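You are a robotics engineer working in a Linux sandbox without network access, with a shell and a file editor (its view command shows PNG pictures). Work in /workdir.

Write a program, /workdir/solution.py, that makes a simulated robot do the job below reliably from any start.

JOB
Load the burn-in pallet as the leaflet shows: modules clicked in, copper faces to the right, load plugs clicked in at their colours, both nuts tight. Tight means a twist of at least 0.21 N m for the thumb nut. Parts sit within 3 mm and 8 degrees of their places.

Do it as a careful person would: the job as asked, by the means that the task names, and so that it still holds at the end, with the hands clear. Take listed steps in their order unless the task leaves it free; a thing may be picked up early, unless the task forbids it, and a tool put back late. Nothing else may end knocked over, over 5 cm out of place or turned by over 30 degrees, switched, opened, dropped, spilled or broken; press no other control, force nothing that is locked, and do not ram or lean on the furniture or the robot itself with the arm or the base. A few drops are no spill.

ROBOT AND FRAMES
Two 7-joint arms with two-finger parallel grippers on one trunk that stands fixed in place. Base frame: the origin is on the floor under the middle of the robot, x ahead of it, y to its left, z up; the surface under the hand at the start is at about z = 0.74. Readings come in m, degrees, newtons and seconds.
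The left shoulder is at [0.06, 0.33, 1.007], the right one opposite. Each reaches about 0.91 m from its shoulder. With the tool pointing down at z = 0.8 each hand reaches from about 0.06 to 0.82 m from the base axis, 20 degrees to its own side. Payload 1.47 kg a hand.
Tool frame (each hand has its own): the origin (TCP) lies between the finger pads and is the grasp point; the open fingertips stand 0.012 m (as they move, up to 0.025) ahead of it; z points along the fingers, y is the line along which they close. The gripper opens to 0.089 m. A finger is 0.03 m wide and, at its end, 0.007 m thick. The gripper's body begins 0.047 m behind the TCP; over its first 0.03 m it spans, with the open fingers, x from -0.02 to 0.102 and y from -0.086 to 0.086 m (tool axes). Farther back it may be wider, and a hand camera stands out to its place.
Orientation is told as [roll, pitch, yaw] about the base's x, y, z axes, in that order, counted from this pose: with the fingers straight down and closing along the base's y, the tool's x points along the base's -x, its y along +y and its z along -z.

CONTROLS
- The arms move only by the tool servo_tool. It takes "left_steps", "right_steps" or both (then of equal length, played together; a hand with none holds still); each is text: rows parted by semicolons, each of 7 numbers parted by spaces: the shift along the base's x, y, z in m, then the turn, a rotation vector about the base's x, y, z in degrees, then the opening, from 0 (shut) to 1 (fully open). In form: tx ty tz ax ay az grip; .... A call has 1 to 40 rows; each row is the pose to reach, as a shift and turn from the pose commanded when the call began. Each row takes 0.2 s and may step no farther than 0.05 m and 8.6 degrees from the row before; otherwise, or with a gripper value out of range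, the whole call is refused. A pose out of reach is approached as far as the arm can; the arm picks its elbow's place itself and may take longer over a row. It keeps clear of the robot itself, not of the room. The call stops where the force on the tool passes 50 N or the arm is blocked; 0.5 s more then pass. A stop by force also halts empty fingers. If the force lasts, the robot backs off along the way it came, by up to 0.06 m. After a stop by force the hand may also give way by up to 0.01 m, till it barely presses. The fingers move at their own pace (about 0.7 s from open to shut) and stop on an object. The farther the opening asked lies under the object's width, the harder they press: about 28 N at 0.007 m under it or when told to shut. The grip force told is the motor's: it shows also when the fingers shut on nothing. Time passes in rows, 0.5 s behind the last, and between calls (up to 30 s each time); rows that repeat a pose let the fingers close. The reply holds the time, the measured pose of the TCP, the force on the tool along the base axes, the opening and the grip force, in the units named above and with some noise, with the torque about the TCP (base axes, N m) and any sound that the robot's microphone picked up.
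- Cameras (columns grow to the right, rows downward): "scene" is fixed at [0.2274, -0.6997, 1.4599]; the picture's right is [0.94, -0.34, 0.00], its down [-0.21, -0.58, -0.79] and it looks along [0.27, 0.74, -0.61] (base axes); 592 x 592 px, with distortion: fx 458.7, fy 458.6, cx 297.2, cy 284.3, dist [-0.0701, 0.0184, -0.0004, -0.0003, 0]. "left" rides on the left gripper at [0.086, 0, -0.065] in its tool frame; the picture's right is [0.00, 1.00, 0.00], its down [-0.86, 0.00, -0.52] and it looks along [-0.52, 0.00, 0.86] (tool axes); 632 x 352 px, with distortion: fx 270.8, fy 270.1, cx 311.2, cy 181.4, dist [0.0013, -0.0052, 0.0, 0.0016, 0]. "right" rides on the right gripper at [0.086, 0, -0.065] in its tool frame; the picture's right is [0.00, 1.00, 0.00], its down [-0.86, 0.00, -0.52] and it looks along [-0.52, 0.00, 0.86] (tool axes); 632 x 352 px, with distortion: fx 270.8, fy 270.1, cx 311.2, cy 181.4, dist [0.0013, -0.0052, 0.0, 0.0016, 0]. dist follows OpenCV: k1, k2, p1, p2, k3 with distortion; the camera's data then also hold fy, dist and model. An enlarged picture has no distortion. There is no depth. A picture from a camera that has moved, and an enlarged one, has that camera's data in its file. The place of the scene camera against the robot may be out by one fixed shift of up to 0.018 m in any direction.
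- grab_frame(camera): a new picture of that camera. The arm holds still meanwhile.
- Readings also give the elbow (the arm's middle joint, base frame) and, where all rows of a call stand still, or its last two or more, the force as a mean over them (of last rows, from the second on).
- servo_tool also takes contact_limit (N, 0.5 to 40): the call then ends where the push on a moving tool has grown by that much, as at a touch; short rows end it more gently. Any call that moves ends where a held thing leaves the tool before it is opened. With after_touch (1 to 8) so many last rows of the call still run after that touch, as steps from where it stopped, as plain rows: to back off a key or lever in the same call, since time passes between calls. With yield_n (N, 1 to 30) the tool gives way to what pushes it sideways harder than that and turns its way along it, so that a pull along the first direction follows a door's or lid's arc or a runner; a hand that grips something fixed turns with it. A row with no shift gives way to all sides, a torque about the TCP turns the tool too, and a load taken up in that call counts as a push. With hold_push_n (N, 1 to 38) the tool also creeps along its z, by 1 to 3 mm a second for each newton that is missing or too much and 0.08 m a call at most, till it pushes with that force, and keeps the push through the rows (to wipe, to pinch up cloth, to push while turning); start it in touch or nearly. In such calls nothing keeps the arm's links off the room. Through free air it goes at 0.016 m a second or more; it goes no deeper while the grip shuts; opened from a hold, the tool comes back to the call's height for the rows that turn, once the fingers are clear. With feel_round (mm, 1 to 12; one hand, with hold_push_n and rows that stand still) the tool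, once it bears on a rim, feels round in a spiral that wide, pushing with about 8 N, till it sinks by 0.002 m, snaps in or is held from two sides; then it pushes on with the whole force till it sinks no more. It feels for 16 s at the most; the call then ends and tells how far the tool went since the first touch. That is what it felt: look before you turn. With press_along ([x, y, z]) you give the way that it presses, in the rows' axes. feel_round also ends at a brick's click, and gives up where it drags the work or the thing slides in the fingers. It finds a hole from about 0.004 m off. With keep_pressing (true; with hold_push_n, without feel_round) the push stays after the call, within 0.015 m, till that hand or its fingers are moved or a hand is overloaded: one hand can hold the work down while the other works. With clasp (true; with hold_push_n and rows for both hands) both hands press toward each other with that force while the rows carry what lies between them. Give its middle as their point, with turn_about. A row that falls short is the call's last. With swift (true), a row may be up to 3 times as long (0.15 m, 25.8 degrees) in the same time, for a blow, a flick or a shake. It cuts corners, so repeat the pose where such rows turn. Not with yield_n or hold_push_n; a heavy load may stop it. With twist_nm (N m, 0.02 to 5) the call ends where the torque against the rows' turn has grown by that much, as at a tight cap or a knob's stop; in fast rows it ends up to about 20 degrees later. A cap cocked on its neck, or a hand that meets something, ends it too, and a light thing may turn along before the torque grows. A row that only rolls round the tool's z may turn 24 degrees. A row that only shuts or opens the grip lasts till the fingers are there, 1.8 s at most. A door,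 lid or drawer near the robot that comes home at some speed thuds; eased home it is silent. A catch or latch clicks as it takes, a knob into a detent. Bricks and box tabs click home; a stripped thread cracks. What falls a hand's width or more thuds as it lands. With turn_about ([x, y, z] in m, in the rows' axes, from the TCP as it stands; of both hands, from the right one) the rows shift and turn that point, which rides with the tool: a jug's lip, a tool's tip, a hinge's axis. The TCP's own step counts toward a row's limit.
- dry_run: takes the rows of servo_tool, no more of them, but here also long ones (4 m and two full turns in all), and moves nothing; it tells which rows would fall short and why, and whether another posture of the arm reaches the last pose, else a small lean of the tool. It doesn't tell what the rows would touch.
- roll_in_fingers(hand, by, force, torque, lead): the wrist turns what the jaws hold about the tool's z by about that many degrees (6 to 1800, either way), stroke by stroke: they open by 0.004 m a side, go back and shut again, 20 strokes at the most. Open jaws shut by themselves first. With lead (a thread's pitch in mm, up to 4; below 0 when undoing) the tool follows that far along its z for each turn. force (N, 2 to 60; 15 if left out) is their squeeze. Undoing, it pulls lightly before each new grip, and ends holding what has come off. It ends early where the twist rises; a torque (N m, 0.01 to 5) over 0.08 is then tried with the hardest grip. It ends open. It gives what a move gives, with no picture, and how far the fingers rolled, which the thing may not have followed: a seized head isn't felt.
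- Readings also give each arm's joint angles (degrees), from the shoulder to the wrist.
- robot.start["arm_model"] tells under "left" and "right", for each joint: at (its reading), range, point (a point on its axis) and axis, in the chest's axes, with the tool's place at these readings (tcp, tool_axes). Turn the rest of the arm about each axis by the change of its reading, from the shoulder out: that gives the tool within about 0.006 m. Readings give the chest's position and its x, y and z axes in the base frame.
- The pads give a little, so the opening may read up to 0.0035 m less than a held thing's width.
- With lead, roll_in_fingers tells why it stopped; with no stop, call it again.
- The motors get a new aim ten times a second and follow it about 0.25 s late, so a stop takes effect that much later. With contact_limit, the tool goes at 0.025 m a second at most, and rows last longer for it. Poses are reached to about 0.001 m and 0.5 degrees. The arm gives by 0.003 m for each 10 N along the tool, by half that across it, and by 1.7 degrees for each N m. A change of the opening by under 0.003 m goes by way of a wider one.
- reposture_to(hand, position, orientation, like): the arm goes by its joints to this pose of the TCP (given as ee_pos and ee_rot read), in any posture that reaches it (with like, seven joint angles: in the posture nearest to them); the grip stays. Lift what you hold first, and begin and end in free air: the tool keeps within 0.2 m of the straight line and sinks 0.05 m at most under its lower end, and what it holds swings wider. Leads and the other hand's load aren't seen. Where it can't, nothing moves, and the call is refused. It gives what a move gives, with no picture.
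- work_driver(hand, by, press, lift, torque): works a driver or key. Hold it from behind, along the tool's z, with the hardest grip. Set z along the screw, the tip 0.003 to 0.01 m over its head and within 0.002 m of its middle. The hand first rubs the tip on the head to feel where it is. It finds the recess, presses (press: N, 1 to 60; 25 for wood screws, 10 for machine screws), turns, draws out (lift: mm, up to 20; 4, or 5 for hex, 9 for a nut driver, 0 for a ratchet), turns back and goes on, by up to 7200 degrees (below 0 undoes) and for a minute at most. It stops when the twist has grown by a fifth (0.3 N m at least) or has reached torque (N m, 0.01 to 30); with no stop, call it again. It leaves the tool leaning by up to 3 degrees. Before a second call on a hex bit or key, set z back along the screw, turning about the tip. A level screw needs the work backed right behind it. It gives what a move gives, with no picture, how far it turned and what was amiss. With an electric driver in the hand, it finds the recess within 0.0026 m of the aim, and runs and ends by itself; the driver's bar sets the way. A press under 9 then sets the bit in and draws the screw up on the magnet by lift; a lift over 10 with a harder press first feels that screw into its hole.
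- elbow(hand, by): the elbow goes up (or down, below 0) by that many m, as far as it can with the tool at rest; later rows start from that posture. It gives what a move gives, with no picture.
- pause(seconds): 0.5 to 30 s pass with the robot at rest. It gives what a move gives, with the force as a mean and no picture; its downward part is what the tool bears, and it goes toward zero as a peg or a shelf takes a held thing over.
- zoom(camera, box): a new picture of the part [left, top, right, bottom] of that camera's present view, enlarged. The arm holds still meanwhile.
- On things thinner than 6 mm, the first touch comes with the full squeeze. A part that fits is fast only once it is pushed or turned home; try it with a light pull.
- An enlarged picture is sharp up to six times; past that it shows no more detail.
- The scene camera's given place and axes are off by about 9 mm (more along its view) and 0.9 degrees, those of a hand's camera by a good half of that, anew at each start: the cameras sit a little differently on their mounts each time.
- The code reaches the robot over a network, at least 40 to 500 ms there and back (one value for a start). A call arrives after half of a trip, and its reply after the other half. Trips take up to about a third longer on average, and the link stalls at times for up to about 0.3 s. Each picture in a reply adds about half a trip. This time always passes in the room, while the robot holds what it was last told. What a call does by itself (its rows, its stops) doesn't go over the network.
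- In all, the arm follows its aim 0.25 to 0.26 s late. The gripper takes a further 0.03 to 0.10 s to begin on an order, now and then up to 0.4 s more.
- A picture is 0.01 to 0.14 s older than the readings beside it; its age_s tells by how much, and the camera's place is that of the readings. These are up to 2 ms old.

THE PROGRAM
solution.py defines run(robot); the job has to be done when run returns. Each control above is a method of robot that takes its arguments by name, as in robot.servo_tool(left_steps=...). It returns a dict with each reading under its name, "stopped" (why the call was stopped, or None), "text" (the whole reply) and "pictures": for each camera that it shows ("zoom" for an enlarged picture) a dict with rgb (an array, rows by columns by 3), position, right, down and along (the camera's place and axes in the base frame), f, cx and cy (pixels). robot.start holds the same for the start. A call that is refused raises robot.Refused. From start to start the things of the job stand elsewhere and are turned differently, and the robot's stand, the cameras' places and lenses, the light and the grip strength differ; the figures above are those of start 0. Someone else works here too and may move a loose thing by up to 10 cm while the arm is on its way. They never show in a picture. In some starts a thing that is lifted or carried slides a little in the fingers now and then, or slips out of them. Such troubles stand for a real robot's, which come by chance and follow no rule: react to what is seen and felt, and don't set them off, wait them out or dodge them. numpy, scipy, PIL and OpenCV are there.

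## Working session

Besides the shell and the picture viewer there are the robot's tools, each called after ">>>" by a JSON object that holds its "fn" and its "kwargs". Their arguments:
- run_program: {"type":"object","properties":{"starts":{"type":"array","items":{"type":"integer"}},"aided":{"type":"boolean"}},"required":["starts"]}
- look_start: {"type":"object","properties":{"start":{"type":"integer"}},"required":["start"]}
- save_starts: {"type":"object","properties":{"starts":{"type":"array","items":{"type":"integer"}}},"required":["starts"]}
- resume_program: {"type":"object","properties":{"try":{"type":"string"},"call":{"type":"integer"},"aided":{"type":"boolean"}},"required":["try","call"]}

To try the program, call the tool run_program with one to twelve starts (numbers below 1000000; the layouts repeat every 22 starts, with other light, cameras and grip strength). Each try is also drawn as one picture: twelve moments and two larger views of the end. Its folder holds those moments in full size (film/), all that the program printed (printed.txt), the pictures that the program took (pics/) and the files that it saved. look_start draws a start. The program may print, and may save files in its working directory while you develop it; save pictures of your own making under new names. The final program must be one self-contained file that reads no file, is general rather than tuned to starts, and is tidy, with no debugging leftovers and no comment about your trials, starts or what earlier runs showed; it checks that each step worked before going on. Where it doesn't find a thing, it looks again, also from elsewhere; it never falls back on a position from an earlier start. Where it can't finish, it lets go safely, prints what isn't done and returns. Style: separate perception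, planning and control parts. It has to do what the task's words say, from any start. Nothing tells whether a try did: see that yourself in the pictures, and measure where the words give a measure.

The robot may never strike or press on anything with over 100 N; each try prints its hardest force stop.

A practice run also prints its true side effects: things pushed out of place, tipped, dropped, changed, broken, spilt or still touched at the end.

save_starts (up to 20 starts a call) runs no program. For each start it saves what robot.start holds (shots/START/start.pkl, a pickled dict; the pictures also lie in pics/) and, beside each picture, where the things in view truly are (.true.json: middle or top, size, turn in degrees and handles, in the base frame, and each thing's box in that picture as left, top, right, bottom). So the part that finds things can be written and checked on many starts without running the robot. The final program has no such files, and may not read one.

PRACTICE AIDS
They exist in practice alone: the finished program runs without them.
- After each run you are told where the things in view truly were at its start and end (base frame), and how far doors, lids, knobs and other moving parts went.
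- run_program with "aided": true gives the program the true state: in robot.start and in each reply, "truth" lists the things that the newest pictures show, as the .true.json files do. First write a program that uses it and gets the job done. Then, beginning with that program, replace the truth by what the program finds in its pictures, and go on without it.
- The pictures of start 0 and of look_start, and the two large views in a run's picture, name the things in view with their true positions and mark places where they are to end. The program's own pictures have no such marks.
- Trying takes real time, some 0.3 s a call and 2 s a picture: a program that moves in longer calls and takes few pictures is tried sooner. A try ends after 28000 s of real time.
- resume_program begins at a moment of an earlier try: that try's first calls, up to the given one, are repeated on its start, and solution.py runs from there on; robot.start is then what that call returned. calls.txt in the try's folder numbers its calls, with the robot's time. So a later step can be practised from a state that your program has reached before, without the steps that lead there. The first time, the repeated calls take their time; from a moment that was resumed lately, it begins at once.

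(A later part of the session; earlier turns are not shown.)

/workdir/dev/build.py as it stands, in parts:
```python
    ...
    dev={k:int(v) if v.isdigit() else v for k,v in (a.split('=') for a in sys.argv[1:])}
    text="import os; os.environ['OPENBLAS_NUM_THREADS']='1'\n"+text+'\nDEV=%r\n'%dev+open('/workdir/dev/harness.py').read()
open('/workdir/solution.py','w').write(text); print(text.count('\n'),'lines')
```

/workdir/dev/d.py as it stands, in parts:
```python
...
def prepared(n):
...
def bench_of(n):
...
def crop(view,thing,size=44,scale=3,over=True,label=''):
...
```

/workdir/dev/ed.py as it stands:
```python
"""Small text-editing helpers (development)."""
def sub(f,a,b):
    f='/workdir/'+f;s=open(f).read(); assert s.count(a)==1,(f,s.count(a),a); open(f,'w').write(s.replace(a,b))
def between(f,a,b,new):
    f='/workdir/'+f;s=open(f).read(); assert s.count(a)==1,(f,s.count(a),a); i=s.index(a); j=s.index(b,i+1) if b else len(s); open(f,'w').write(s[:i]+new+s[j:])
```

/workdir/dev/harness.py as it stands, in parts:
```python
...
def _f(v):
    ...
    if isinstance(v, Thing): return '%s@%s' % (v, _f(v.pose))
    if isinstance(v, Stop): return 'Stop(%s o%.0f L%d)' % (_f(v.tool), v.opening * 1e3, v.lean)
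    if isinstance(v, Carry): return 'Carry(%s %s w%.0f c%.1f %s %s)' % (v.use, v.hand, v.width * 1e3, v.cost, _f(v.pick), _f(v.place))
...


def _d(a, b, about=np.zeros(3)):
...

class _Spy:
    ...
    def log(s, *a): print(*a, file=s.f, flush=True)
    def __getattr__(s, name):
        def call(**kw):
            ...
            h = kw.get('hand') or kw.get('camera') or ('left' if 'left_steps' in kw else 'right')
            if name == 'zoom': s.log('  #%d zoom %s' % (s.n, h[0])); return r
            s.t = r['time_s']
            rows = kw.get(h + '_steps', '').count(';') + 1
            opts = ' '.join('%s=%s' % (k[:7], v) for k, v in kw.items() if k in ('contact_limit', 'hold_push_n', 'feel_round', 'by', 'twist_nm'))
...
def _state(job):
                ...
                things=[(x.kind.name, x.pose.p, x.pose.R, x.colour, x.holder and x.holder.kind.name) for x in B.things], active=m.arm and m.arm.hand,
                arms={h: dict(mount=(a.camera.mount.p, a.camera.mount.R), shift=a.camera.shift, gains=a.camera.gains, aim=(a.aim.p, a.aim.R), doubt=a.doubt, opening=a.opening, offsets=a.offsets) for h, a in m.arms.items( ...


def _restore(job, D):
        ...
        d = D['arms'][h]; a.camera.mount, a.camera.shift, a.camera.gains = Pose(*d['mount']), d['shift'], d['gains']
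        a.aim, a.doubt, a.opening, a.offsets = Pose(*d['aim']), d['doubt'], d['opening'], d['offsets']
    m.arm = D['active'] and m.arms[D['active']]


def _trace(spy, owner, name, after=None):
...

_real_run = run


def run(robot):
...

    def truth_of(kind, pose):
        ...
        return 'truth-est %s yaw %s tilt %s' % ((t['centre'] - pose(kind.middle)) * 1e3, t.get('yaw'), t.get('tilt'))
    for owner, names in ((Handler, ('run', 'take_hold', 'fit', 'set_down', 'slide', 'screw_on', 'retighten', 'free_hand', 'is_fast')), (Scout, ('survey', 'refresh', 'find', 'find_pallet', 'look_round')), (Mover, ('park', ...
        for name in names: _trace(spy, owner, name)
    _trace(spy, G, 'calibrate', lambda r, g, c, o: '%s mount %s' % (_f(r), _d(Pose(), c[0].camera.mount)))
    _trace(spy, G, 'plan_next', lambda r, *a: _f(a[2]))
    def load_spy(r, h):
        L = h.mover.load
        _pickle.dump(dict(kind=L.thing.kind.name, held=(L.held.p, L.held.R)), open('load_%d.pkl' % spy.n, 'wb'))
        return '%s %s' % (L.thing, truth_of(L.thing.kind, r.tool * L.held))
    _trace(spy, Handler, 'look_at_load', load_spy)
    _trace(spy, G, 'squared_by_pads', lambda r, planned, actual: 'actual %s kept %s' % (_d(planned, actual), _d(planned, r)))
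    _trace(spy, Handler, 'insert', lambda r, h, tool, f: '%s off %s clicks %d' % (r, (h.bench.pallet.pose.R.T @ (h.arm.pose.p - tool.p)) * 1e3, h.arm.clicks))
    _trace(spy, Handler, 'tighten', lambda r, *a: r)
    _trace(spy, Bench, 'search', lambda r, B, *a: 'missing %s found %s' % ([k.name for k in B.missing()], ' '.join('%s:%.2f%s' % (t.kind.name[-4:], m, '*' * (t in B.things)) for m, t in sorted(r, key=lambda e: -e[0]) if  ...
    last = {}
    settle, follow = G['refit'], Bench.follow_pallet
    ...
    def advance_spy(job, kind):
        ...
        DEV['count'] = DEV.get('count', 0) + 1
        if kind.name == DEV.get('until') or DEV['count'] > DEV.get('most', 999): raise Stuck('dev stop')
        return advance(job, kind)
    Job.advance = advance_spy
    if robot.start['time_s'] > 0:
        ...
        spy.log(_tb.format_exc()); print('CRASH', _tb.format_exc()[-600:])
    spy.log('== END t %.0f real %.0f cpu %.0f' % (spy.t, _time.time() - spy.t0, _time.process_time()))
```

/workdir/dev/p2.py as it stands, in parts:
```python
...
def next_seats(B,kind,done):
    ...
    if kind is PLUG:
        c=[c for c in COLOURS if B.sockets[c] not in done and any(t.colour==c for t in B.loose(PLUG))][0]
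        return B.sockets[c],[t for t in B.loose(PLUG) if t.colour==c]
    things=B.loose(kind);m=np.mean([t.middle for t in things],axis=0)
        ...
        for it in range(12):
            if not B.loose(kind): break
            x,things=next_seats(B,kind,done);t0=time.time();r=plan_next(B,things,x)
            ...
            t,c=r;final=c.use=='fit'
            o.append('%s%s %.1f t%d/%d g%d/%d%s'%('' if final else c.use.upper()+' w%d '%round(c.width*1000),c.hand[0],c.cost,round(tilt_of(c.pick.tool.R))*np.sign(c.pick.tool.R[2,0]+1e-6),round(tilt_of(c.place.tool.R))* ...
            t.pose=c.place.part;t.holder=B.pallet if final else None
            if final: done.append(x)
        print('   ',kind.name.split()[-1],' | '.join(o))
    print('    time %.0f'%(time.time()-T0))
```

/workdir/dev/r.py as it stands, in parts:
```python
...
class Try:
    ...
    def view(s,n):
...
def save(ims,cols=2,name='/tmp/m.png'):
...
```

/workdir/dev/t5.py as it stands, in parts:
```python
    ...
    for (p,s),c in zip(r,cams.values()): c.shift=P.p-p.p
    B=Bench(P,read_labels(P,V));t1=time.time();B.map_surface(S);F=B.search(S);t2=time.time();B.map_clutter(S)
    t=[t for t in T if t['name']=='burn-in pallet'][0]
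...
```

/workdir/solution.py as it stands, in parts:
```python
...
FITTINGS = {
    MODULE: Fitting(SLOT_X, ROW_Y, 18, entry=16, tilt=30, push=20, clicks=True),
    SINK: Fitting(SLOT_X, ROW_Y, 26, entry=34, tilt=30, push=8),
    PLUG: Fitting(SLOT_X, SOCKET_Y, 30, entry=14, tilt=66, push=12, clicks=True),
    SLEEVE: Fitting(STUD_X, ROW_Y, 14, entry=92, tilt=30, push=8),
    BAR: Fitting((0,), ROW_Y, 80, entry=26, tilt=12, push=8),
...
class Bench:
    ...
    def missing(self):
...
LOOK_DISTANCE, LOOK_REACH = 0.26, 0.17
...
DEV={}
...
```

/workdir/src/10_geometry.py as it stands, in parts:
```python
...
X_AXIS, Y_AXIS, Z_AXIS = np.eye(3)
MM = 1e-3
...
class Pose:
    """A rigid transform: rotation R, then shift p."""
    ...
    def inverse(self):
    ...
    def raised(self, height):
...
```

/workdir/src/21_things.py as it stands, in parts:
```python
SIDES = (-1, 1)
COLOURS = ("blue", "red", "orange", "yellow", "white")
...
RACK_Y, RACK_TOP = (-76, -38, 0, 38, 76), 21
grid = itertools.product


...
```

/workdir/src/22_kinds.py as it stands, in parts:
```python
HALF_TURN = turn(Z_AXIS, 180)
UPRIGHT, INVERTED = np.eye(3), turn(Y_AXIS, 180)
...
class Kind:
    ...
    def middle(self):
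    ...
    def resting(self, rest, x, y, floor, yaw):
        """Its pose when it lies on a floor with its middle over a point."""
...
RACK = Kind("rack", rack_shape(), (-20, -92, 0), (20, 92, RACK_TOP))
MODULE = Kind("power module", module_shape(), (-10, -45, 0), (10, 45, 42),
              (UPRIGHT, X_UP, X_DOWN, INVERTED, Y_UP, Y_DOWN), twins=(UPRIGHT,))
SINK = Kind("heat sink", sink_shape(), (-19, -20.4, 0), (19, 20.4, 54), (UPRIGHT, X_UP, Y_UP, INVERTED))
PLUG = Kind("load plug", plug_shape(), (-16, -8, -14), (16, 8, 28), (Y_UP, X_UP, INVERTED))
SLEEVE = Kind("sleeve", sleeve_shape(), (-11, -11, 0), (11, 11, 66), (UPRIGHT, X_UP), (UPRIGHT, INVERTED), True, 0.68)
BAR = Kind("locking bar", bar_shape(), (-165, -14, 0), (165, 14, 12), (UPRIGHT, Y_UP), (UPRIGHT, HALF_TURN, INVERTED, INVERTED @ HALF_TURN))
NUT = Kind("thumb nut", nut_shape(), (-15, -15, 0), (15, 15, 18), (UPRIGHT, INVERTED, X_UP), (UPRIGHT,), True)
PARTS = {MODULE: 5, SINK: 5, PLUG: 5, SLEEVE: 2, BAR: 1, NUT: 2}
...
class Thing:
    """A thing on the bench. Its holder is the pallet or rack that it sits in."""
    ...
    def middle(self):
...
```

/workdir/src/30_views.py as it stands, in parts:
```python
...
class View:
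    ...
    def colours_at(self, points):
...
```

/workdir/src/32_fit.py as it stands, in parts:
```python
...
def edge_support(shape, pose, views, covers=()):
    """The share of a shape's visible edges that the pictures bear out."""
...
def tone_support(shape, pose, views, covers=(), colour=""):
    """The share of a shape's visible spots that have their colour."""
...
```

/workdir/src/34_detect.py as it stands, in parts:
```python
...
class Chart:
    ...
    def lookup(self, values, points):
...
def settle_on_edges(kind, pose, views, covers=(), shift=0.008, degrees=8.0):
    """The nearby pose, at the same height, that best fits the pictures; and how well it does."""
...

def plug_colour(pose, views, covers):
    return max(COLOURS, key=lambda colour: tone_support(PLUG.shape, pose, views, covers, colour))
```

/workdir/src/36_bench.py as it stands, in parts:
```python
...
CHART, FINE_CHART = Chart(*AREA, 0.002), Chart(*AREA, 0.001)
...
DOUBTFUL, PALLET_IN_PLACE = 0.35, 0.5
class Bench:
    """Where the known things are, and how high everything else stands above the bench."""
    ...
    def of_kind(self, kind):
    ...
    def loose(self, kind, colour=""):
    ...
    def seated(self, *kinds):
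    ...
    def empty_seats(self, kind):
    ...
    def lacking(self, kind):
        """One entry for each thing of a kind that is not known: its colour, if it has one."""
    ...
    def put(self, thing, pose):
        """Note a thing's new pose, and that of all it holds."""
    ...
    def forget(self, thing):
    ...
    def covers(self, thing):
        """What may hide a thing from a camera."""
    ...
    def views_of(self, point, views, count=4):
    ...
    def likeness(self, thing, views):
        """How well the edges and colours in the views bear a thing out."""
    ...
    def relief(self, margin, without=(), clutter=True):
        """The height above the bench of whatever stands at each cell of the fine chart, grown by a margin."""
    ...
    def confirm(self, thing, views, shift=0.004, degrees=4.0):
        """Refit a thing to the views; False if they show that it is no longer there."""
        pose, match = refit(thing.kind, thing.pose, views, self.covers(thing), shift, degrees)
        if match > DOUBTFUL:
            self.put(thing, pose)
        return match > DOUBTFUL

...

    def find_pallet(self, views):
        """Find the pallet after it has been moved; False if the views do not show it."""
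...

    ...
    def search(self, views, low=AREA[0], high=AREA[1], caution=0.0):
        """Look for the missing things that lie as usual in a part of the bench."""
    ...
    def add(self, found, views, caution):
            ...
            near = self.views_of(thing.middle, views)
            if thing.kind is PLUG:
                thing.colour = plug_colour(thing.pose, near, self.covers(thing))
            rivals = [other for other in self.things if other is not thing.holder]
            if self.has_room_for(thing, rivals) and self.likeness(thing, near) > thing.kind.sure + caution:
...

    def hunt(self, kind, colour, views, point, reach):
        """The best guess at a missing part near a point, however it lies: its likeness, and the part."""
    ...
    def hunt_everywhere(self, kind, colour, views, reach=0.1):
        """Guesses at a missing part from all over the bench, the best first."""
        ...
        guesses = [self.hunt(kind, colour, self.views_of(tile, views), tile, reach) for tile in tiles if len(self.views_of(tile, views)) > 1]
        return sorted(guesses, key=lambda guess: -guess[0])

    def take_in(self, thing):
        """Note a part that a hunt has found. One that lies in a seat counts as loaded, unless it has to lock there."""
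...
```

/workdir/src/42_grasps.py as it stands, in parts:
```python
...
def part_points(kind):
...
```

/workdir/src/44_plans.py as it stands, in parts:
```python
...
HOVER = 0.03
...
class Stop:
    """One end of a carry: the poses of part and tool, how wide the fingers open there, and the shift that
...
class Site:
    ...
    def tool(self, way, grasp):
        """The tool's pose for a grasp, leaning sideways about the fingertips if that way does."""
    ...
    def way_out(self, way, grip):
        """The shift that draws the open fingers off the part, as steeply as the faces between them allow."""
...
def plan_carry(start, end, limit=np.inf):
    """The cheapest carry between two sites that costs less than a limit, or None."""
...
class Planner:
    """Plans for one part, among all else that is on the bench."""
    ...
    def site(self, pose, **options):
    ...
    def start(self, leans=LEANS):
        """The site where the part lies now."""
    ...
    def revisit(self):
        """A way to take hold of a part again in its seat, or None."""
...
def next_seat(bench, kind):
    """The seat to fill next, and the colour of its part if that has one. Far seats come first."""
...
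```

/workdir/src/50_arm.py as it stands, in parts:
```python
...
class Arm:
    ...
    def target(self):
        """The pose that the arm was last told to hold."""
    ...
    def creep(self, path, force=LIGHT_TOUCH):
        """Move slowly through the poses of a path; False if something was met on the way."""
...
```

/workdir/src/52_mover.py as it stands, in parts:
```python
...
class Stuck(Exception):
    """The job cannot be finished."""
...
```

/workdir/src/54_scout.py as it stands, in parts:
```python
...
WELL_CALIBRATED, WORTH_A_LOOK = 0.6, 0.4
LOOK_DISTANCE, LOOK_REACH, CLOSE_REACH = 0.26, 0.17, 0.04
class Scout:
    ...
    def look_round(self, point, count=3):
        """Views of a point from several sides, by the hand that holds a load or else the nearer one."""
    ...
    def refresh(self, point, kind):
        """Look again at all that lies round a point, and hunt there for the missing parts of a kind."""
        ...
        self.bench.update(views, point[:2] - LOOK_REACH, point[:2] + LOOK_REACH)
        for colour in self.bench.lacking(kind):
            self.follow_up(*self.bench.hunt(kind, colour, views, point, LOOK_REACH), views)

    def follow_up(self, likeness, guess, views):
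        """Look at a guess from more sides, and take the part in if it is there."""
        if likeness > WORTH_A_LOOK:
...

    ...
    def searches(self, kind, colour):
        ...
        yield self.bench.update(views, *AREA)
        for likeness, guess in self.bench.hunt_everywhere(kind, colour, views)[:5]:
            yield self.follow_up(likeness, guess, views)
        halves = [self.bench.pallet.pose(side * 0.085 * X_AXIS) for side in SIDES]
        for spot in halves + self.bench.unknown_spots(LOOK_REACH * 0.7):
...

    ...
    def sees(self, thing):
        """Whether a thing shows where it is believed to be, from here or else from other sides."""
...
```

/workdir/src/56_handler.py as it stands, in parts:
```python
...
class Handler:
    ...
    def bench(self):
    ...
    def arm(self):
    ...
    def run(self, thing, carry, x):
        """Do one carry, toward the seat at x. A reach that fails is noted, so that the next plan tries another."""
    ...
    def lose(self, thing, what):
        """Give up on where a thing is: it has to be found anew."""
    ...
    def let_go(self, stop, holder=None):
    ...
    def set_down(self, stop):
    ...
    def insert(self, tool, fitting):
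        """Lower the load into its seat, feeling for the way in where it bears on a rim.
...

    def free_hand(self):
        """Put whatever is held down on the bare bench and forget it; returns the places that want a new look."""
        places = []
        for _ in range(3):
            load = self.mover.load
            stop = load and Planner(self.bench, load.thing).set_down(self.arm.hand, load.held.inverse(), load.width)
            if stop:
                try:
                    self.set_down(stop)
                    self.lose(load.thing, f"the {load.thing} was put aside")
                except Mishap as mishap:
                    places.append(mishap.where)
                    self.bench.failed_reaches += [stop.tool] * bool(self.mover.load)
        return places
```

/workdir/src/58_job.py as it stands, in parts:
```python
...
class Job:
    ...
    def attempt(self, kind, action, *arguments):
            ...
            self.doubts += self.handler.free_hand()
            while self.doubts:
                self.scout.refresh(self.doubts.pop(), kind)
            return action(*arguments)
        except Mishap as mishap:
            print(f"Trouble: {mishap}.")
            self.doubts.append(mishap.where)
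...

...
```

```bash
cd /workdir; cat > /tmp/e3.py <<'EOF'
import sys; sys.path.insert(0,'/workdir/dev')
from ed import *
between('src/56_handler.py','    def free_hand',None,'''    def free_hand(self):
        """Put whatever is held down, on the bare bench if it can be, and forget it; returns where it was left."""
        mover, load = self.mover, self.mover.load
        if not load:
            return []
        for _ in range(3):
            stop = mover.load and Planner(self.bench, load.thing).set_down(self.arm.hand, load.held.inverse(), load.width)
            if stop:
                try:
                    self.set_down(stop)
                except Mishap:
                    self.bench.failed_reaches.append(stop.tool)
        if mover.load:
            self.arm.creep([self.arm.target.raised(self.bench.floor - self.arm.target.p[2])])
            self.let_go(Stop(self.arm.pose * load.held, self.arm.pose, load.width + 0.01, HOVER * Z_AXIS))
        self.bench.forget(load.thing)
        return [load.thing.middle]
''')
sub('src/58_job.py','''            while self.doubts:
                self.scout.refresh(self.doubts.pop(), kind)
''','''            while self.doubts:
                point = self.doubts[-1]
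                self.doubts = [other for other in self.doubts if np.linalg.norm((other - point)[:2]) > LOOK_REACH / 3]
                self.scout.refresh(point, kind)
''')
H='dev/harness.py'
sub(H,"""'Stop(%s o%.0f L%d)' % (_f(v.tool), v.opening * 1e3, v.lean)""","""'Stop(%s o%.0f%s)' % (_f(v.tool), v.opening * 1e3, ' out %s' % (v.way_out * 1e3) if v.way_out[:2].any() else '')""")
sub(H,"""            if name == 'zoom': s.log('  #%d zoom %s' % (s.n, h[0])); return r
            s.t = r['time_s']
""","""            if name == 'zoom': s.log('  #%d zoom %s' % (s.n, h[0]), r.get('heard') or ''); return r
            s.t = r['time_s']
            if 'twist_nm' in kw: s.log('  = torque', r[h + '_ft_torque'], r['stopped'])
""")
between(H,"    for owner, names in ((Handler","    _trace(spy, G, 'calibrate'","""    for owner, names in ((Handler, ('run', 'fit', 'set_down', 'slide', 'screw_on', 'secure')), (Scout, ('survey', 'refresh', 'find', 'find_pallet', 'look_round')), (Mover, ('park',))):
        for name in names: _trace(spy, owner, name)
    _trace(spy, Handler, 'free_hand', lambda r, *a: _f(r) if r else None)
    for name in ('is_fast', 'run_down', 'prove_tight', 'push_home'): _trace(spy, Handler, name, lambda r, *a: str(r))
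    _trace(spy, Bench, 'hunt', lambda r, B, kind, colour, views, point, reach: '%s %s at %s reach %.2f views %d -> %.2f %s %s' % (colour, kind.name, _f(point), reach, len(views), r[0], _f(r[1]), r[1] and truth_of(kind, r[1].pose)))
    _trace(spy, Bench, 'take_in', lambda r, B, t: '%s seated %s' % (_f(t), t.holder is not None))
    def slid(r, looks, held, view): return 'n %d %s' % (len(looks.edges), 'same' if r is held else 'SLID ' + _d(view.tool * held, view.tool * r))
    _trace(spy, G, 'pose_in_fingers', slid)
""")
sub(H,"""        _pickle.dump(dict(kind=L.thing.kind.name, held=(L.held.p, L.held.R)), open('load_%d.pkl' % spy.n, 'wb'))
""","")
between(H,"    _trace(spy, Handler, 'insert'","    last = {}","""    _trace(spy, Handler, 'insert', lambda r, h, tool, f: '%s off %s clicks %d' % (_f(r), (h.bench.pallet.pose.R.T @ (h.arm.pose.p - tool.p)) * 1e3, h.arm.clicks))
    add = Bench.add
    def add_spy(B, found, views, caution):
        found = list(found); add(B, found, views, caution)
        if found: spy.log('  = add: lacking', [(k.name, len(B.lacking(k))) for k in (RACK, *PARTS) if B.lacking(k)], ' '.join('%s:%.2f%s' % (t.kind.name[-4:], m, '*' * (t in B.things)) for m, t in sorted(found, key=lambda e: -e[0]) if m > .3))
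    Bench.add = add_spy
""")
sub(H,"""        if kind.name == DEV.get('until') or DEV['count'] > DEV.get('most', 999): raise Stuck('dev stop')
        return advance(job, kind)
""","""        if kind.name == DEV.get('until') or DEV['count'] > DEV.get('most', 999) or spy.t > DEV.get('cap', 2600): raise Stuck('dev stop')
        if DEV.get('odd') and job.bench.empty_seats(kind): _odd_setup(job, kind, spy)
        return advance(job, kind)
""")
sub(H,"_real_run = run\n","""def _odd_setup(job, kind, spy):
    \"\"\"Practice: sets a part down gently in an unusual pose and forgets it.\"\"\"
    B = job.bench; rng = DEV.setdefault('rng', np.random.default_rng(int(B.pallet.pose.p[0] * 1e7)))
    things = B.loose(kind, next_seat(B, kind)[1])
    tag = (kind.name, len(B.empty_seats(kind)))
    if not things or kind is BAR or DEV.get('tag') == tag: return
    DEV['tag'] = tag
    if rng.random() * 100 > DEV['odd']: return
    thing = things[rng.integers(len(things))]; planner = Planner(B, thing); start = planner.start(); relief = B.relief(0.0, without=[thing])
    for _ in range(60):
        on_edge = rng.random() < 0.6
        rest = kind.rests[rng.integers(len(kind.rests))]
        if on_edge:
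            k = rng.integers(2); local = rng.uniform(-1, 1, 3) * (170, 85, 0); local[k] = np.sign(local[k]) * ((170, 85)[k] + rng.uniform(2, 7))
            x, y, _ = B.pallet.pose(local * MM)
        else: x, y = rng.uniform(.3, .65), rng.uniform(-.35, .45)
        pose = kind.resting(rest, x, y, B.floor + 0.014 * on_edge, rng.uniform(0, 360))
        if FINE_CHART.lookup(relief, pose(part_points(kind))).max() > (0.0145 if on_edge else 0) or x < .27: continue
        carry = plan_carry(start, planner.site(pose))
        if carry:
            spy.log('== ODD', _f(thing), 'edge' * on_edge, _f(pose), 'up', pose.R[2])
            job.handler.run(thing, carry, None)
            job.handler.lose(thing, 'practice pose')


_real_run = run
""")
sub(H,"doubt=a.doubt, opening","doubt=a.doubt, clicks=a.clicks, opening")
sub(H,"d['opening'], d['offsets']\n","d['opening'], d['offsets']; a.clicks = d.get('clicks', 0)\n")
sub(H,"""    spy.log('== END t""","""    import resource; spy.log('== MEM', resource.getrusage(resource.RUSAGE_SELF).ru_maxrss // 1024)
    spy.log('== END t""")
sub('dev/t5.py',"F=B.search(S);","F=[];add=B.add;B.add=lambda f,v,c:(lambda f:(F.extend(f),add(f,v,c)))(list(f));B.search(S);del B.add;")
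sub('dev/t5.py',"[k.name for k in B.missing()]","[(k.name,B.lacking(k)) for k in (RACK,*PARTS) if B.lacking(k)]")
sub('dev/p2.py',"c=[c for c in COLOURS if B.sockets[c] not in done and any(t.colour==c for t in B.loose(PLUG))][0]\n        return B.sockets[c],[t for t in B.loose(PLUG) if t.colour==c]","c=[c for c in COLOURS if B.loose(PLUG,c)][0]\n        return B.sockets[c],B.loose(PLUG,c)")
sub('dev/p2.py',"if not B.loose(kind): break","if len(B.seated(kind))==len(B.of_kind(kind)): break")
sub('dev/p2.py',"' L%d'%c.pick.lean if c.pick.lean else ''","' L' if abs(c.pick.tool.R[2,1])>.05 else ''")
sub('dev/p2.py',"            if final: done.append(x)\n","""            if final: done.append(x)
            if final and kind is NUT: t.pose=t.pose.raised(-.0083)
        if FITTINGS[kind].locks:
            o.append('rev '+' '.join((lambda c:'%s%.1f/%.0f'%(c.hand[0],c.cost,1e3*(c.pick.tool.p[2]-t.pose.p[2])) if c else 'NONE')(Planner(B,t).revisit()) for t in B.seated(kind)))
""")
EOF
python3 /tmp/e3.py; cd dev; (timeout 570 python3 t5.py "range(0,10)" > /tmp/t5a.txt 2>&1 &  timeout 570 python3 t5.py "range(10,20)" > /tmp/t5b.txt 2>&1; wait); cat /tmp/t5a.txt /tmp/t5b.txt
```

```text
layout 0 0.82 0.85 0.0 ['w', 'y', 'o', 'r', 'b'] missing [('load plug', ['orange'])] t 10 32 3
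     rack 0.89/0.00 module 0.76/0.52 sink 0.77/0.21 plug 0.63/0.57 sleeve 0.80/0.43 bar 0.87/0.00 nut 0.79/0.39 racked ['0.14', '0.23', '0.79', '0.22', '0.17']
layout 1 0.79 0.83 0.1 ['w', 'y', 'o', 'r', 'b'] missing [] t 9 29 3
     rack 0.64/0.18 module 0.68/0.32 sink 0.70/0.19 plug 0.54/0.58 sleeve 0.84/0.73 bar 0.88/0.00 nut 0.72/0.28 racked ['0.11', '0.65', '0.54', '0.58', '0.70']
layout 2 0.84 0.85 -0.3 ['w', 'y', 'o', 'r', 'b'] missing [] t 13 36 3
     rack 0.78/0.00 module 0.82/0.22 sink 0.74/0.25 plug 0.55/0.41 sleeve 0.98/0.78 bar 0.94/0.00 nut 0.80/0.47 racked ['0.84', '0.16', '0.14', '0.19', '0.83']
layout 3 0.85 0.86 0.0 ['w', 'y', 'o', 'r', 'b'] missing [] t 13 35 3
     rack 0.89/0.00 module 0.73/0.54 sink 0.63/0.25 plug 0.61/0.42 sleeve 0.87/0.44 bar 0.88/0.00 nut 0.74/0.30 racked ['0.14', '0.20', '0.78', '0.19', '0.15']
layout 4 0.82 0.85 -0.4 ['w', 'y', 'o', 'r', 'b'] missing [('load plug', ['orange'])] t 10 35 3
     rack 0.85/0.00 module 0.81/0.36 sink 0.79/0.16 plug 0.67/0.40 sleeve 0.85/0.49 bar 0.88/0.00 nut 0.79/0.32 racked ['0.21', '0.13', '0.20', '0.78', '0.20']
layout 5 0.84 0.85 -0.3 ['w', 'y', 'o', 'r', 'b'] missing [] t 8 36 3
     rack 0.93/0.00 module 0.85/0.24 sink 0.80/0.23 plug 0.56/0.37 sleeve 0.99/0.74 bar 0.92/0.00 nut 0.78/0.38 racked ['0.07', '0.10', '0.12', '0.12', '0.11']
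layout 6 0.85 0.81 0.0 ['w', 'y', 'o', 'r', 'b'] missing [] t 10 34 2
     rack 0.89/0.20 module 0.83/0.20 sink 0.73/0.19 plug 0.59/0.38 sleeve 0.96/0.73 bar 0.88/0.00 nut 0.58/0.28 racked ['0.04', '0.20', '0.59', '0.65', '0.11']
layout 7 0.87 0.81 -0.5 ['w', 'y', 'o', 'r', 'b'] missing [] t 9 32 3
     rack 0.82/0.00 module 0.82/0.40 sink 0.70/0.23 plug 0.65/0.47 sleeve 0.86/0.75 bar 0.90/0.00 nut 0.81/0.33 racked ['0.10', '0.85', '0.19', '0.18', '0.77']
     ?? power module [0.386, 0.413, 0.761] -1.0 power module [0.3863 0.4132 0.7606] 179.25651383399634
layout 8 0.85 0.85 -0.5 ['w', 'y', 'o', 'r', 'b'] missing [] t 9 37 2
     rack 0.94/0.00 module 0.82/0.22 sink 0.74/0.21 plug 0.62/0.41 sleeve 0.97/0.48 bar 0.89/0.00 nut 0.76/0.41 racked ['0.08', '0.09', '0.14', '0.11', '0.11']
layout 9 0.83 0.83 0.1 ['w', 'y', 'o', 'r', 'b'] missing [] t 14 32 3
     rack 0.86/0.00 module 0.75/0.29 sink 0.75/0.20 plug 0.65/0.45 sleeve 0.90/0.51 bar 0.87/0.00 nut 0.76/0.31 racked ['0.82', '0.68', '0.20', '0.12', '0.13']
layout 10 0.85 0.84 -0.5 ['w', 'y', 'o', 'r', 'b'] missing [] t 10 33 2
     rack 0.83/0.00 module 0.79/0.23 sink 0.68/0.22 plug 0.62/0.42 sleeve 0.96/0.75 bar 0.90/0.00 nut 0.80/0.28 racked ['0.11', '0.12', '0.62', '0.64', '0.82']
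layout 11 0.85 0.86 0.3 ['w', 'y', 'o', 'r', 'b'] missing [] t 8 32 2
     rack 0.96/0.00 module 0.84/0.53 sink 0.75/0.27 plug 0.64/0.38 sleeve 0.94/0.43 bar 0.90/0.00 nut 0.77/0.33 racked ['0.22', '0.19', '0.19', '0.14', '0.16']
layout 12 0.83 0.80 0.0 ['w', 'y', 'o', 'r', 'b'] missing [] t 11 39 3
     rack 0.88/0.00 module 0.75/0.26 sink 0.74/0.23 plug 0.63/0.37 sleeve 0.96/0.50 bar 0.87/0.00 nut 0.74/0.31 racked ['0.15', '0.79', '0.19', '0.63', '0.11']
layout 13 0.85 0.86 -0.1 ['w', 'y', 'o', 'r', 'b'] missing [('heat sink', [''])] t 9 35 3
     rack 0.88/0.00 module 0.78/0.28 sink 0.78/0.14 plug 0.59/0.36 sleeve 0.89/0.51 bar 0.94/0.00 nut 0.77/0.29 racked ['0.13', '0.19', '0.79', '0.59', '0.17']
     ?? heat sink [0.326, -0.258, 0.767] 24.0 heat sink [ 0.4123 -0.1252  0.7663] 137.2350575740514
layout 14 0.85 0.85 0.3 ['w', 'y', 'o', 'r', 'b'] missing [] t 12 34 3
     rack 0.79/0.22 module 0.78/0.44 sink 0.73/0.22 plug 0.60/0.43 sleeve 0.89/0.53 bar 0.91/0.00 nut 0.70/0.27 racked ['0.07', '0.13', '0.60', '0.65', '0.82']
layout 15 0.86 0.80 0.4 ['w', 'y', 'o', 'r', 'b'] missing [] t 9 34 3
     rack 0.87/0.00 module 0.77/0.22 sink 0.61/0.15 plug 0.58/0.39 sleeve 0.90/0.48 bar 0.87/0.00 nut 0.78/0.30 racked ['0.12', '0.10', '0.22', '0.59', '0.09']
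layout 16 0.82 0.83 0.1 ['w', 'y', 'o', 'r', 'b'] missing [] t 12 36 2
     rack 0.85/0.00 module 0.77/0.25 sink 0.67/0.23 plug 0.62/0.43 sleeve 0.93/0.43 bar 0.88/0.00 nut 0.77/0.31 racked ['0.08', '0.17', '0.63', '0.22', '0.83']
layout 17 0.84 0.85 -0.2 ['w', 'y', 'o', 'r', 'b'] missing [] t 8 33 3
     rack 0.97/0.00 module 0.82/0.37 sink 0.73/0.29 plug 0.63/0.37 sleeve 0.94/0.48 bar 0.85/0.00 nut 0.81/0.38 racked ['0.08', '0.12', '0.12', '0.10', '0.05']
layout 18 0.87 0.84 -0.5 ['w', 'y', 'o', 'r', 'b'] missing [('power module', [''])] t 7 37 3
     rack 0.92/0.00 module 0.87/0.20 sink 0.74/0.23 plug 0.62/0.41 sleeve 0.98/0.33 bar 0.88/0.00 nut 0.79/0.34 racked ['0.25', '0.84', '0.21', '0.23', '0.20']
     ?? power module [0.314, 0.348, 0.761] -39.0 sleeve [0.3654 0.2768 0.7725] 0.0
layout 19 0.83 0.82 -0.3 ['w', 'y', 'o', 'r', 'b'] missing [] t 13 31 3
     rack 0.92/0.00 module 0.80/0.31 sink 0.61/0.23 plug 0.59/0.37 sleeve 0.92/0.49 bar 0.91/0.00 nut 0.75/0.29 racked ['0.16', '0.81', '0.16', '0.14', '0.11']
```

```bash
cd /workdir/dev; cat > v1.py <<'EOF'
from r import *
ims=[]
def setup(n):
    V,T,cams,P=prepared(n);B=bench_of(n);return V,V[:6]+V[10:16],T,B
for n,name,xy in ((7,'module',(.386,.413)),(13,'sink',(.326,-.258)),(18,'module',(.314,.348))):
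    V,S,T,B=setup(n);kind=MODULE if name=='module' else SINK
    t=min(T,key=lambda t:np.hypot(*(np.array(t['centre'][:2])-xy)))
    for more in (0,180):
        th=Thing(kind,kind.resting(UPRIGHT,*t['centre'][:2],B.floor,t['yaw']+more));near=B.views_of(th.middle,S)
        th.pose,m=settle_on_edges(kind,th.pose,near)
        print(n,name,more,len(near),'%.2f'%m,'edge %.2f tone %.2f'%(edge_support(kind.shape,th.pose,near),tone_support(kind.shape,th.pose,near)))
        if not more: ims+=[crop(v,th,size=50,scale=2,label=str(n)) for v in near]
V,S,T,B=setup(0)
print([(str(t),t.middle) for t in B.of_kind(PLUG)])
F=[];add=B.add;B.add=lambda f,v,c:(lambda f:(F.extend(f),add(f,v,c)))(list(f));B.search(S)
for m,t in F:
    if m>.45 and t.kind is PLUG:
        near=B.views_of(t.middle,S);print(m,t,t.middle,B.likeness(t,near),[round(tone_support(PLUG.shape,t.pose,near,B.covers(t),c),2) for c in COLOURS]);ims+=[crop(v,t,size=50,scale=2,over=False,label='0 %.2f'%m) for v in near]
save(ims,6)
EOF
python3 v1.py
```

```text
7 module 0 2 0.90 edge 0.90 tone 1.00
7 module 180 2 0.90 edge 0.90 tone 1.00
13 sink 0 1 0.85 edge 0.85 tone 1.00
13 sink 180 1 0.85 edge 0.85 tone 1.00
18 module 0 1 0.95 edge 0.95 tone 1.00
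18 module 180 1 0.90 edge 0.90 tone 1.00
[('red load plug', array([ 0.7621, -0.1084,  0.7479])), ('yellow load plug', array([ 0.5629, -0.3086,  0.7479])), ('white load plug', array([ 0.5657, -0.1096,  0.7479])), ('blue load plug', array([ 0.6976, -0.1652,  0.7679]))]
0.562624887054433 orange load plug [ 0.876  -0.1425  0.7479] 0.3817811733583653 [np.float64(0.04), np.float64(0.04), np.float64(0.68), np.float64(0.04), np.float64(0.36)]
0.7702398403742452 blue load plug [ 0.6976 -0.1652  0.7679] 0.7702398403742452 [np.float64(1.0), np.float64(0.02), np.float64(0.02), np.float64(0.02), np.float64(0.02)]
```

View /tmp/m.png

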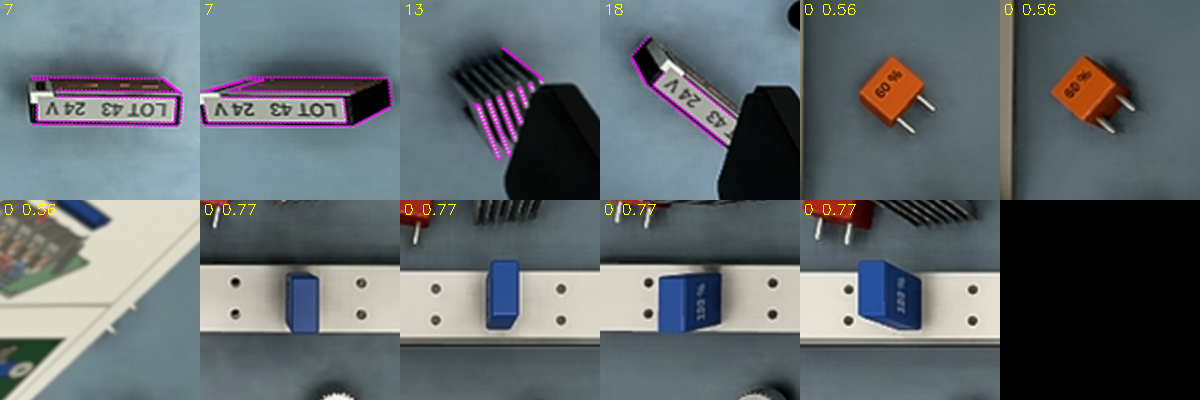

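```bash
cd /workdir/dev; cat > v2.py <<'EOF'
from r import *
import re
ims=[]
for name in ('017_start0','017_start1','017_start2','017_start3','017_start5'):
    T=Try(name);log=open(T.dir+'/log.txt').read().split('\n')
    ks=[int(log[i-1].split()[0][1:]) for i,l in enumerate(log) if l.startswith('  = confirm power module True views 1') and 'zoom' in log[i-1]]
    for k in ks[:3]:
        v=T.view(k);B=T.bench(k);t=min(B.loose(MODULE),key=lambda t:np.linalg.norm(t.middle-v.tool.p))
        ims.append(crop(v,t,size=100,scale=2,over=False,label='%s %d'%(name[-1],k)))
save(ims,5)
EOF
python3 v2.py
```

```text
(no output)
```

View /tmp/m.png

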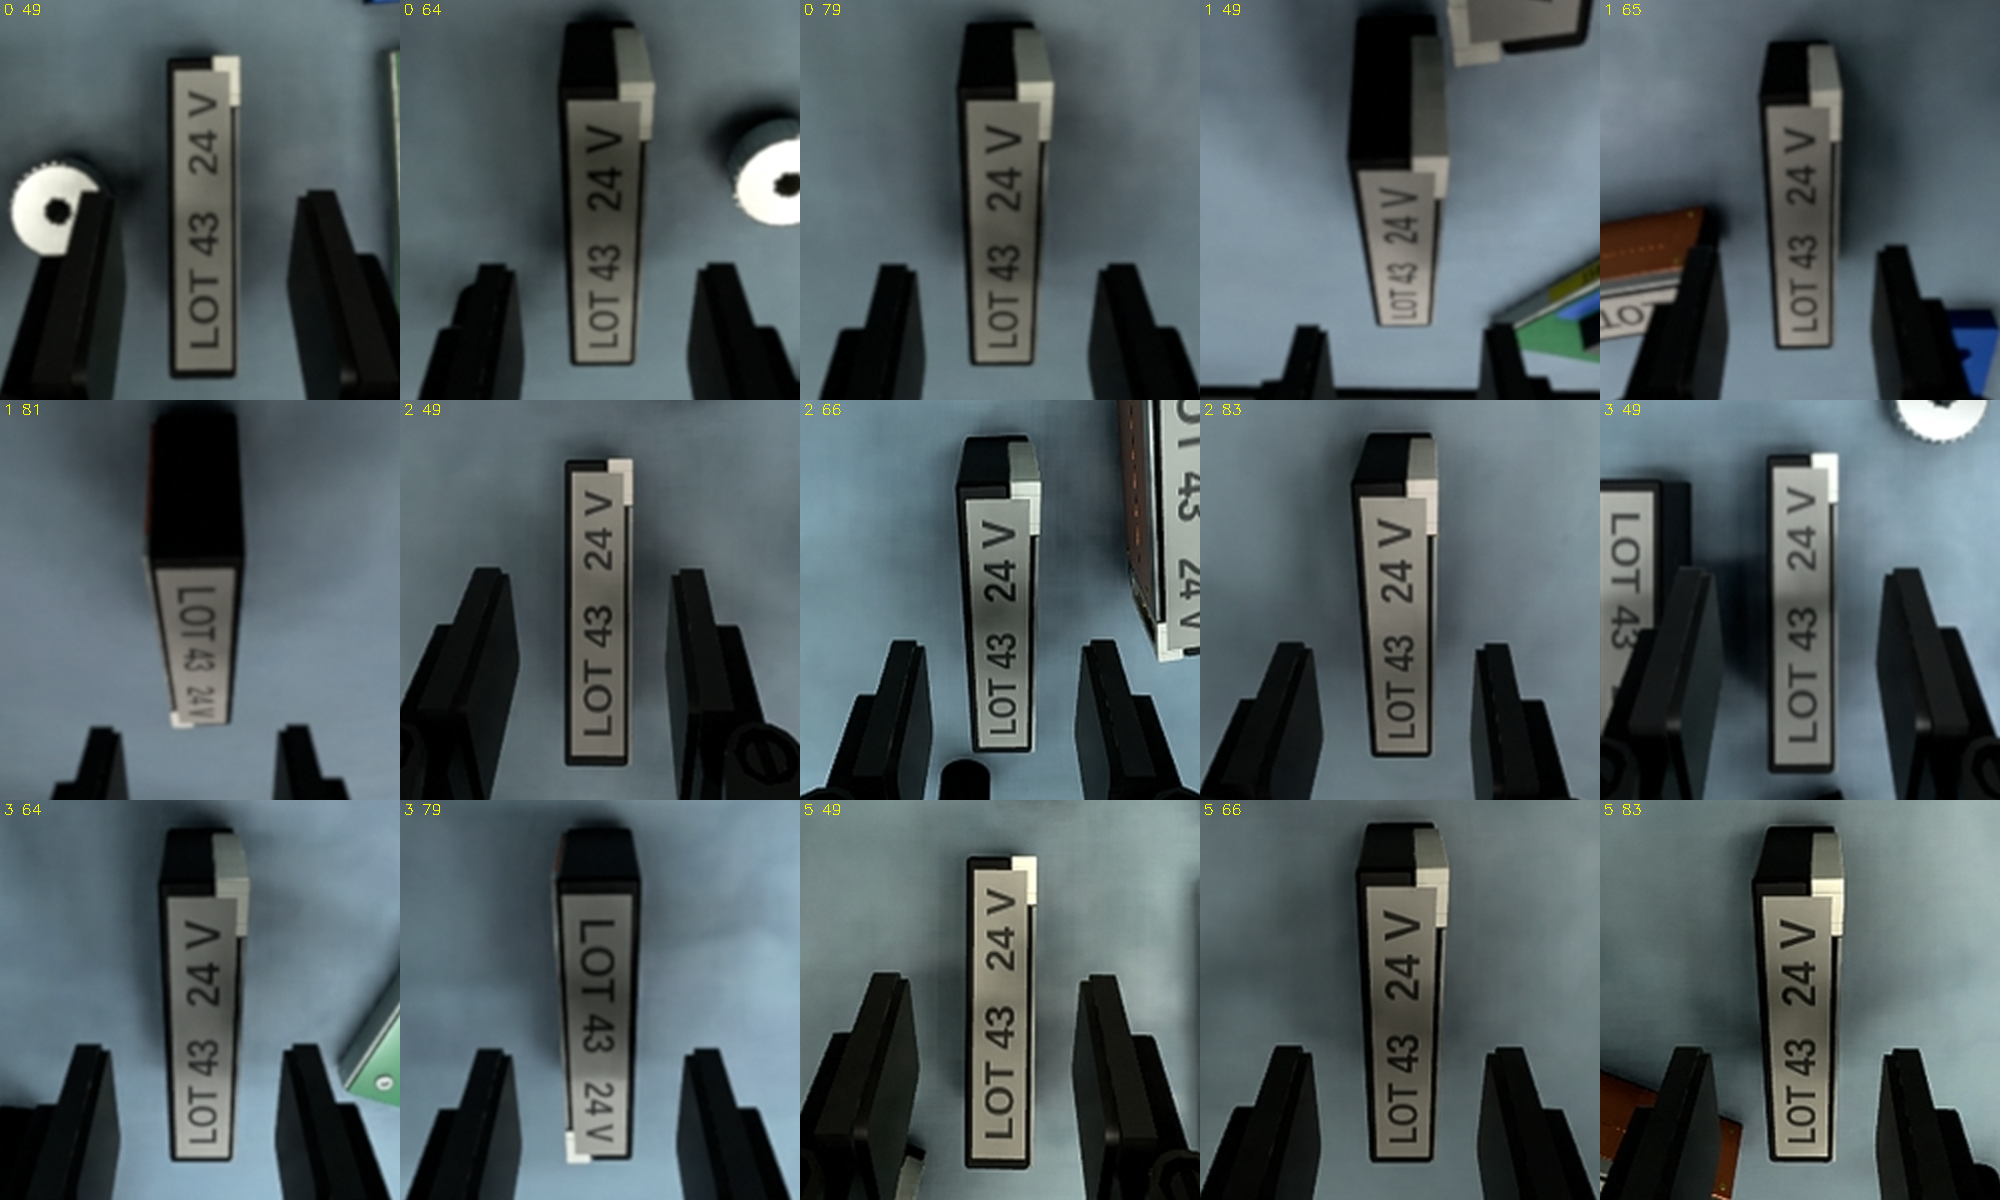

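```bash
cd /workdir/dev; cat > v3.py <<'EOF'
from r import *
CLIP=np.array([(8.8,33,42),(8.8,37,42),(8.8,41,42),(8.5,43.3,42),(6.5,43.3,42),(4.5,43.3,42)])*MM
def contrast(pose,views):
    b=[np.mean([v.colours_at(pose(CLIP*(s,s,1)))[:,2].mean() for v in views]) for s in (1,-1)]
    return (b[0]-b[1])/(b[0]+b[1])
for name in ('017_start0','017_start1','017_start2','017_start3','017_start4','017_start5'):
    T=Try(name);log=open(T.dir+'/log.txt').read().split('\n');o=[]
    ks=[int(log[i-1].split()[0][1:]) for i,l in enumerate(log) if l.startswith('  = confirm power module True views 1') and 'zoom' in log[i-1]]
    for k in ks:
        v=T.view(k);B=T.bench(k);t=min(B.loose(MODULE),key=lambda t:np.linalg.norm(t.middle-v.tool.p));B.confirm(t,[v],.008,8)
        o.append(contrast(t.pose,[v]))
    print(name,np.round(o,2))
for n in range(20):
    V,T,cams,P=prepared(n);B=bench_of(n);S=V[:6]+V[10:16]
    print(n,np.round([contrast(t.pose,B.views_of(t.middle,S)) for t in B.of_kind(MODULE)],2))
EOF
python3 v3.py
```

```text
017_start0 [0.82 0.5  0.56 0.58 0.94]
017_start1 [0.18 0.39 0.89 0.94 0.42]
017_start2 [0.83 0.76 0.74 0.9  0.33]
017_start3 [0.86 0.27 0.86 0.73 0.96]
017_start4 [0.83 0.76 0.59 0.87 0.86]
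017_start5 [0.89 0.87 0.78 0.54 0.49]
0 [0.74 0.24 0.59 0.53 0.61]
1 [0.46 0.48 0.55 0.42 0.46]
2 [0.67 0.52 0.68 0.58 0.62]
3 [0.47 0.51 0.63 0.26 0.6 ]
4 [0.63 0.66 0.52 0.69 0.64]
5 [0.77 0.78 0.63 0.75 0.78]
6 [0.58 0.71 0.67 0.54 0.67]
7 [-0.72  0.64  0.72  0.59  0.45]
8 [0.79 0.71 0.65 0.64 0.73]
9 [0.45 0.54 0.76 0.68 0.62]
10 [0.6  0.5  0.6  0.68 0.57]
11 [0.72 0.64 0.57 0.62 0.61]
12 [0.69 0.78 0.77 0.76 0.79]
13 [0.62 0.49 0.66 0.59 0.69]
14 [0.65 0.57 0.49 0.69 0.51]
15 [0.68 0.62 0.6  0.59 0.62]
16 [0.66 0.61 0.78 0.62 0.71]
17 [0.75 0.77 0.65 0.75 0.76]
18 [0.68 0.78 0.67 0.68]
19 [0.53 0.71 0.58 0.65 0.7 ]
```

```bash
cd /workdir; cat > /tmp/e4.py <<'EOF'
import sys; sys.path.insert(0,'/workdir/dev')
from ed import *
sub('src/34_detect.py','''def plug_colour(''','''def right_way_round(kind, pose, views, covers):
    """A module's pose, turned by half if the white clip on its top shows at the opposite corner. Others stay as they are."""
    if kind is not MODULE:
        return pose
    corners = [pose(MODULE_CLIP * (side, side, 1)) for side in SIDES]
    views = [view for view in views if view.sees(np.vstack(corners), [(pose, kind.shape.solids), *covers]).all()]
    opposite, clip = (sum(view.colours_at(corner)[:, 2].sum() for view in views) for corner in corners)
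    return pose * Pose(R=HALF_TURN) if opposite > 1.4 * clip else pose


def plug_colour(''')
sub('src/21_things.py','''grid = itertools.product
''','''MODULE_CLIP = np.array([(8.6, 33, 42), (8.6, 37, 42), (8.6, 41, 42), (8.4, 42.8, 42), (6.5, 42.8, 42), (4.5, 42.8, 42)]) * MM
grid = itertools.product
''')
sub('src/36_bench.py','''        if match > DOUBTFUL:
            self.put(thing, pose)''','''        if match > DOUBTFUL:
            self.put(thing, right_way_round(thing.kind, pose, views, self.covers(thing)))''')
sub('src/36_bench.py','''            if thing.kind is PLUG:
                thing.colour = plug_colour(thing.pose, near, self.covers(thing))
''','''            thing.pose = right_way_round(thing.kind, thing.pose, near, self.covers(thing))
            if thing.kind is PLUG:
                thing.colour = plug_colour(thing.pose, near, self.covers(thing))
''')
sub('src/54_scout.py','''        for colour in self.bench.lacking(kind):
            self.follow_up(*self.bench.hunt(kind, colour, views, point, LOOK_REACH), views)
''','''        for colour in self.bench.lacking(kind):
            likeness, guess = self.bench.hunt(kind, colour, views, point, LOOK_REACH)
            if likeness > WORTH_A_LOOK:
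                self.follow_up(guess, views)
''')
between('src/54_scout.py','    def follow_up','    def find_pallet','''    def follow_up(self, guess, views):
        """Look at a guess from more sides, and take the part in if it is there."""
        views = self.look_round(guess.middle) + self.bench.views_of(guess.middle, views, 2)
        likeness, thing = self.bench.hunt(guess.kind, guess.colour, views, guess.middle, CLOSE_REACH)
        if likeness > guess.kind.sure + 0.05:
            self.bench.take_in(thing)

''')
sub('src/54_scout.py','''        for likeness, guess in self.bench.hunt_everywhere(kind, colour, views)[:5]:
            yield self.follow_up(likeness, guess, views)
''','''        for guess in self.bench.hunt_everywhere(kind, colour, views)[:4]:
            yield self.follow_up(guess, views)
''')
sub('src/36_bench.py','''        return sorted(guesses, key=lambda guess: -guess[0])
''','''        return [thing for _, thing in sorted(guesses, key=lambda guess: -guess[0]) if thing]
''')
EOF
python3 /tmp/e4.py; cd dev; cat > v4.py <<'EOF'
from r import *
ims=[]
for n in (1,2,5,6,7,10):
    V,T,cams,P=prepared(n);B=bench_of(n);S=V[:6]+V[10:16];real=B.of_kind(SLEEVE)
    for t in real: B.forget(t)
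    F=[];B.add=lambda f,v,c:F.extend(f);B.search(S)
    F=[(B.likeness(t,B.views_of(t.middle,S)),t) for m,t in F if t.kind is SLEEVE]
    print(n,[('%.2f'%m,t.middle.round(3),any(map(t.overlaps,real))) for m,t in F if m>.45])
    m,t=max([e for e in F if not any(map(e[1].overlaps,real))],key=lambda e:e[0])
    near=B.views_of(t.middle,S);ims+=([crop(v,t,size=50,scale=2,label='%d %.2f'%(n,m)) for v in near]+[np.zeros((200,200,3),np.uint8)]*4)[:4]
save(ims,8)
EOF
python3 v4.py
```

```text
1 [('0.90', array([0.67 , 0.374, 0.773]), True), ('0.84', array([0.729, 0.433, 0.773]), True), ('0.50', array([ 0.6  , -0.546,  0.773]), False)]
2 [('0.99', array([0.312, 0.211, 0.773]), True), ('0.98', array([0.566, 0.228, 0.773]), True), ('0.59', array([ 0.599, -0.546,  0.773]), False)]
5 [('0.99', array([0.428, 0.261, 0.772]), True), ('0.99', array([0.775, 0.288, 0.772]), True), ('0.55', array([ 0.6  , -0.548,  0.772]), False)]
6 [('0.98', array([0.446, 0.343, 0.773]), True), ('0.96', array([0.633, 0.439, 0.773]), True), ('0.53', array([ 0.6  , -0.546,  0.773]), False)]
7 [('0.86', array([0.623, 0.386, 0.773]), True), ('0.93', array([0.769, 0.238, 0.773]), True), ('0.56', array([ 0.601, -0.548,  0.773]), False)]
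10 [('0.97', array([0.495, 0.367, 0.772]), True), ('0.97', array([0.825, 0.261, 0.772]), True), ('0.55', array([ 0.601, -0.549,  0.772]), False)]
```

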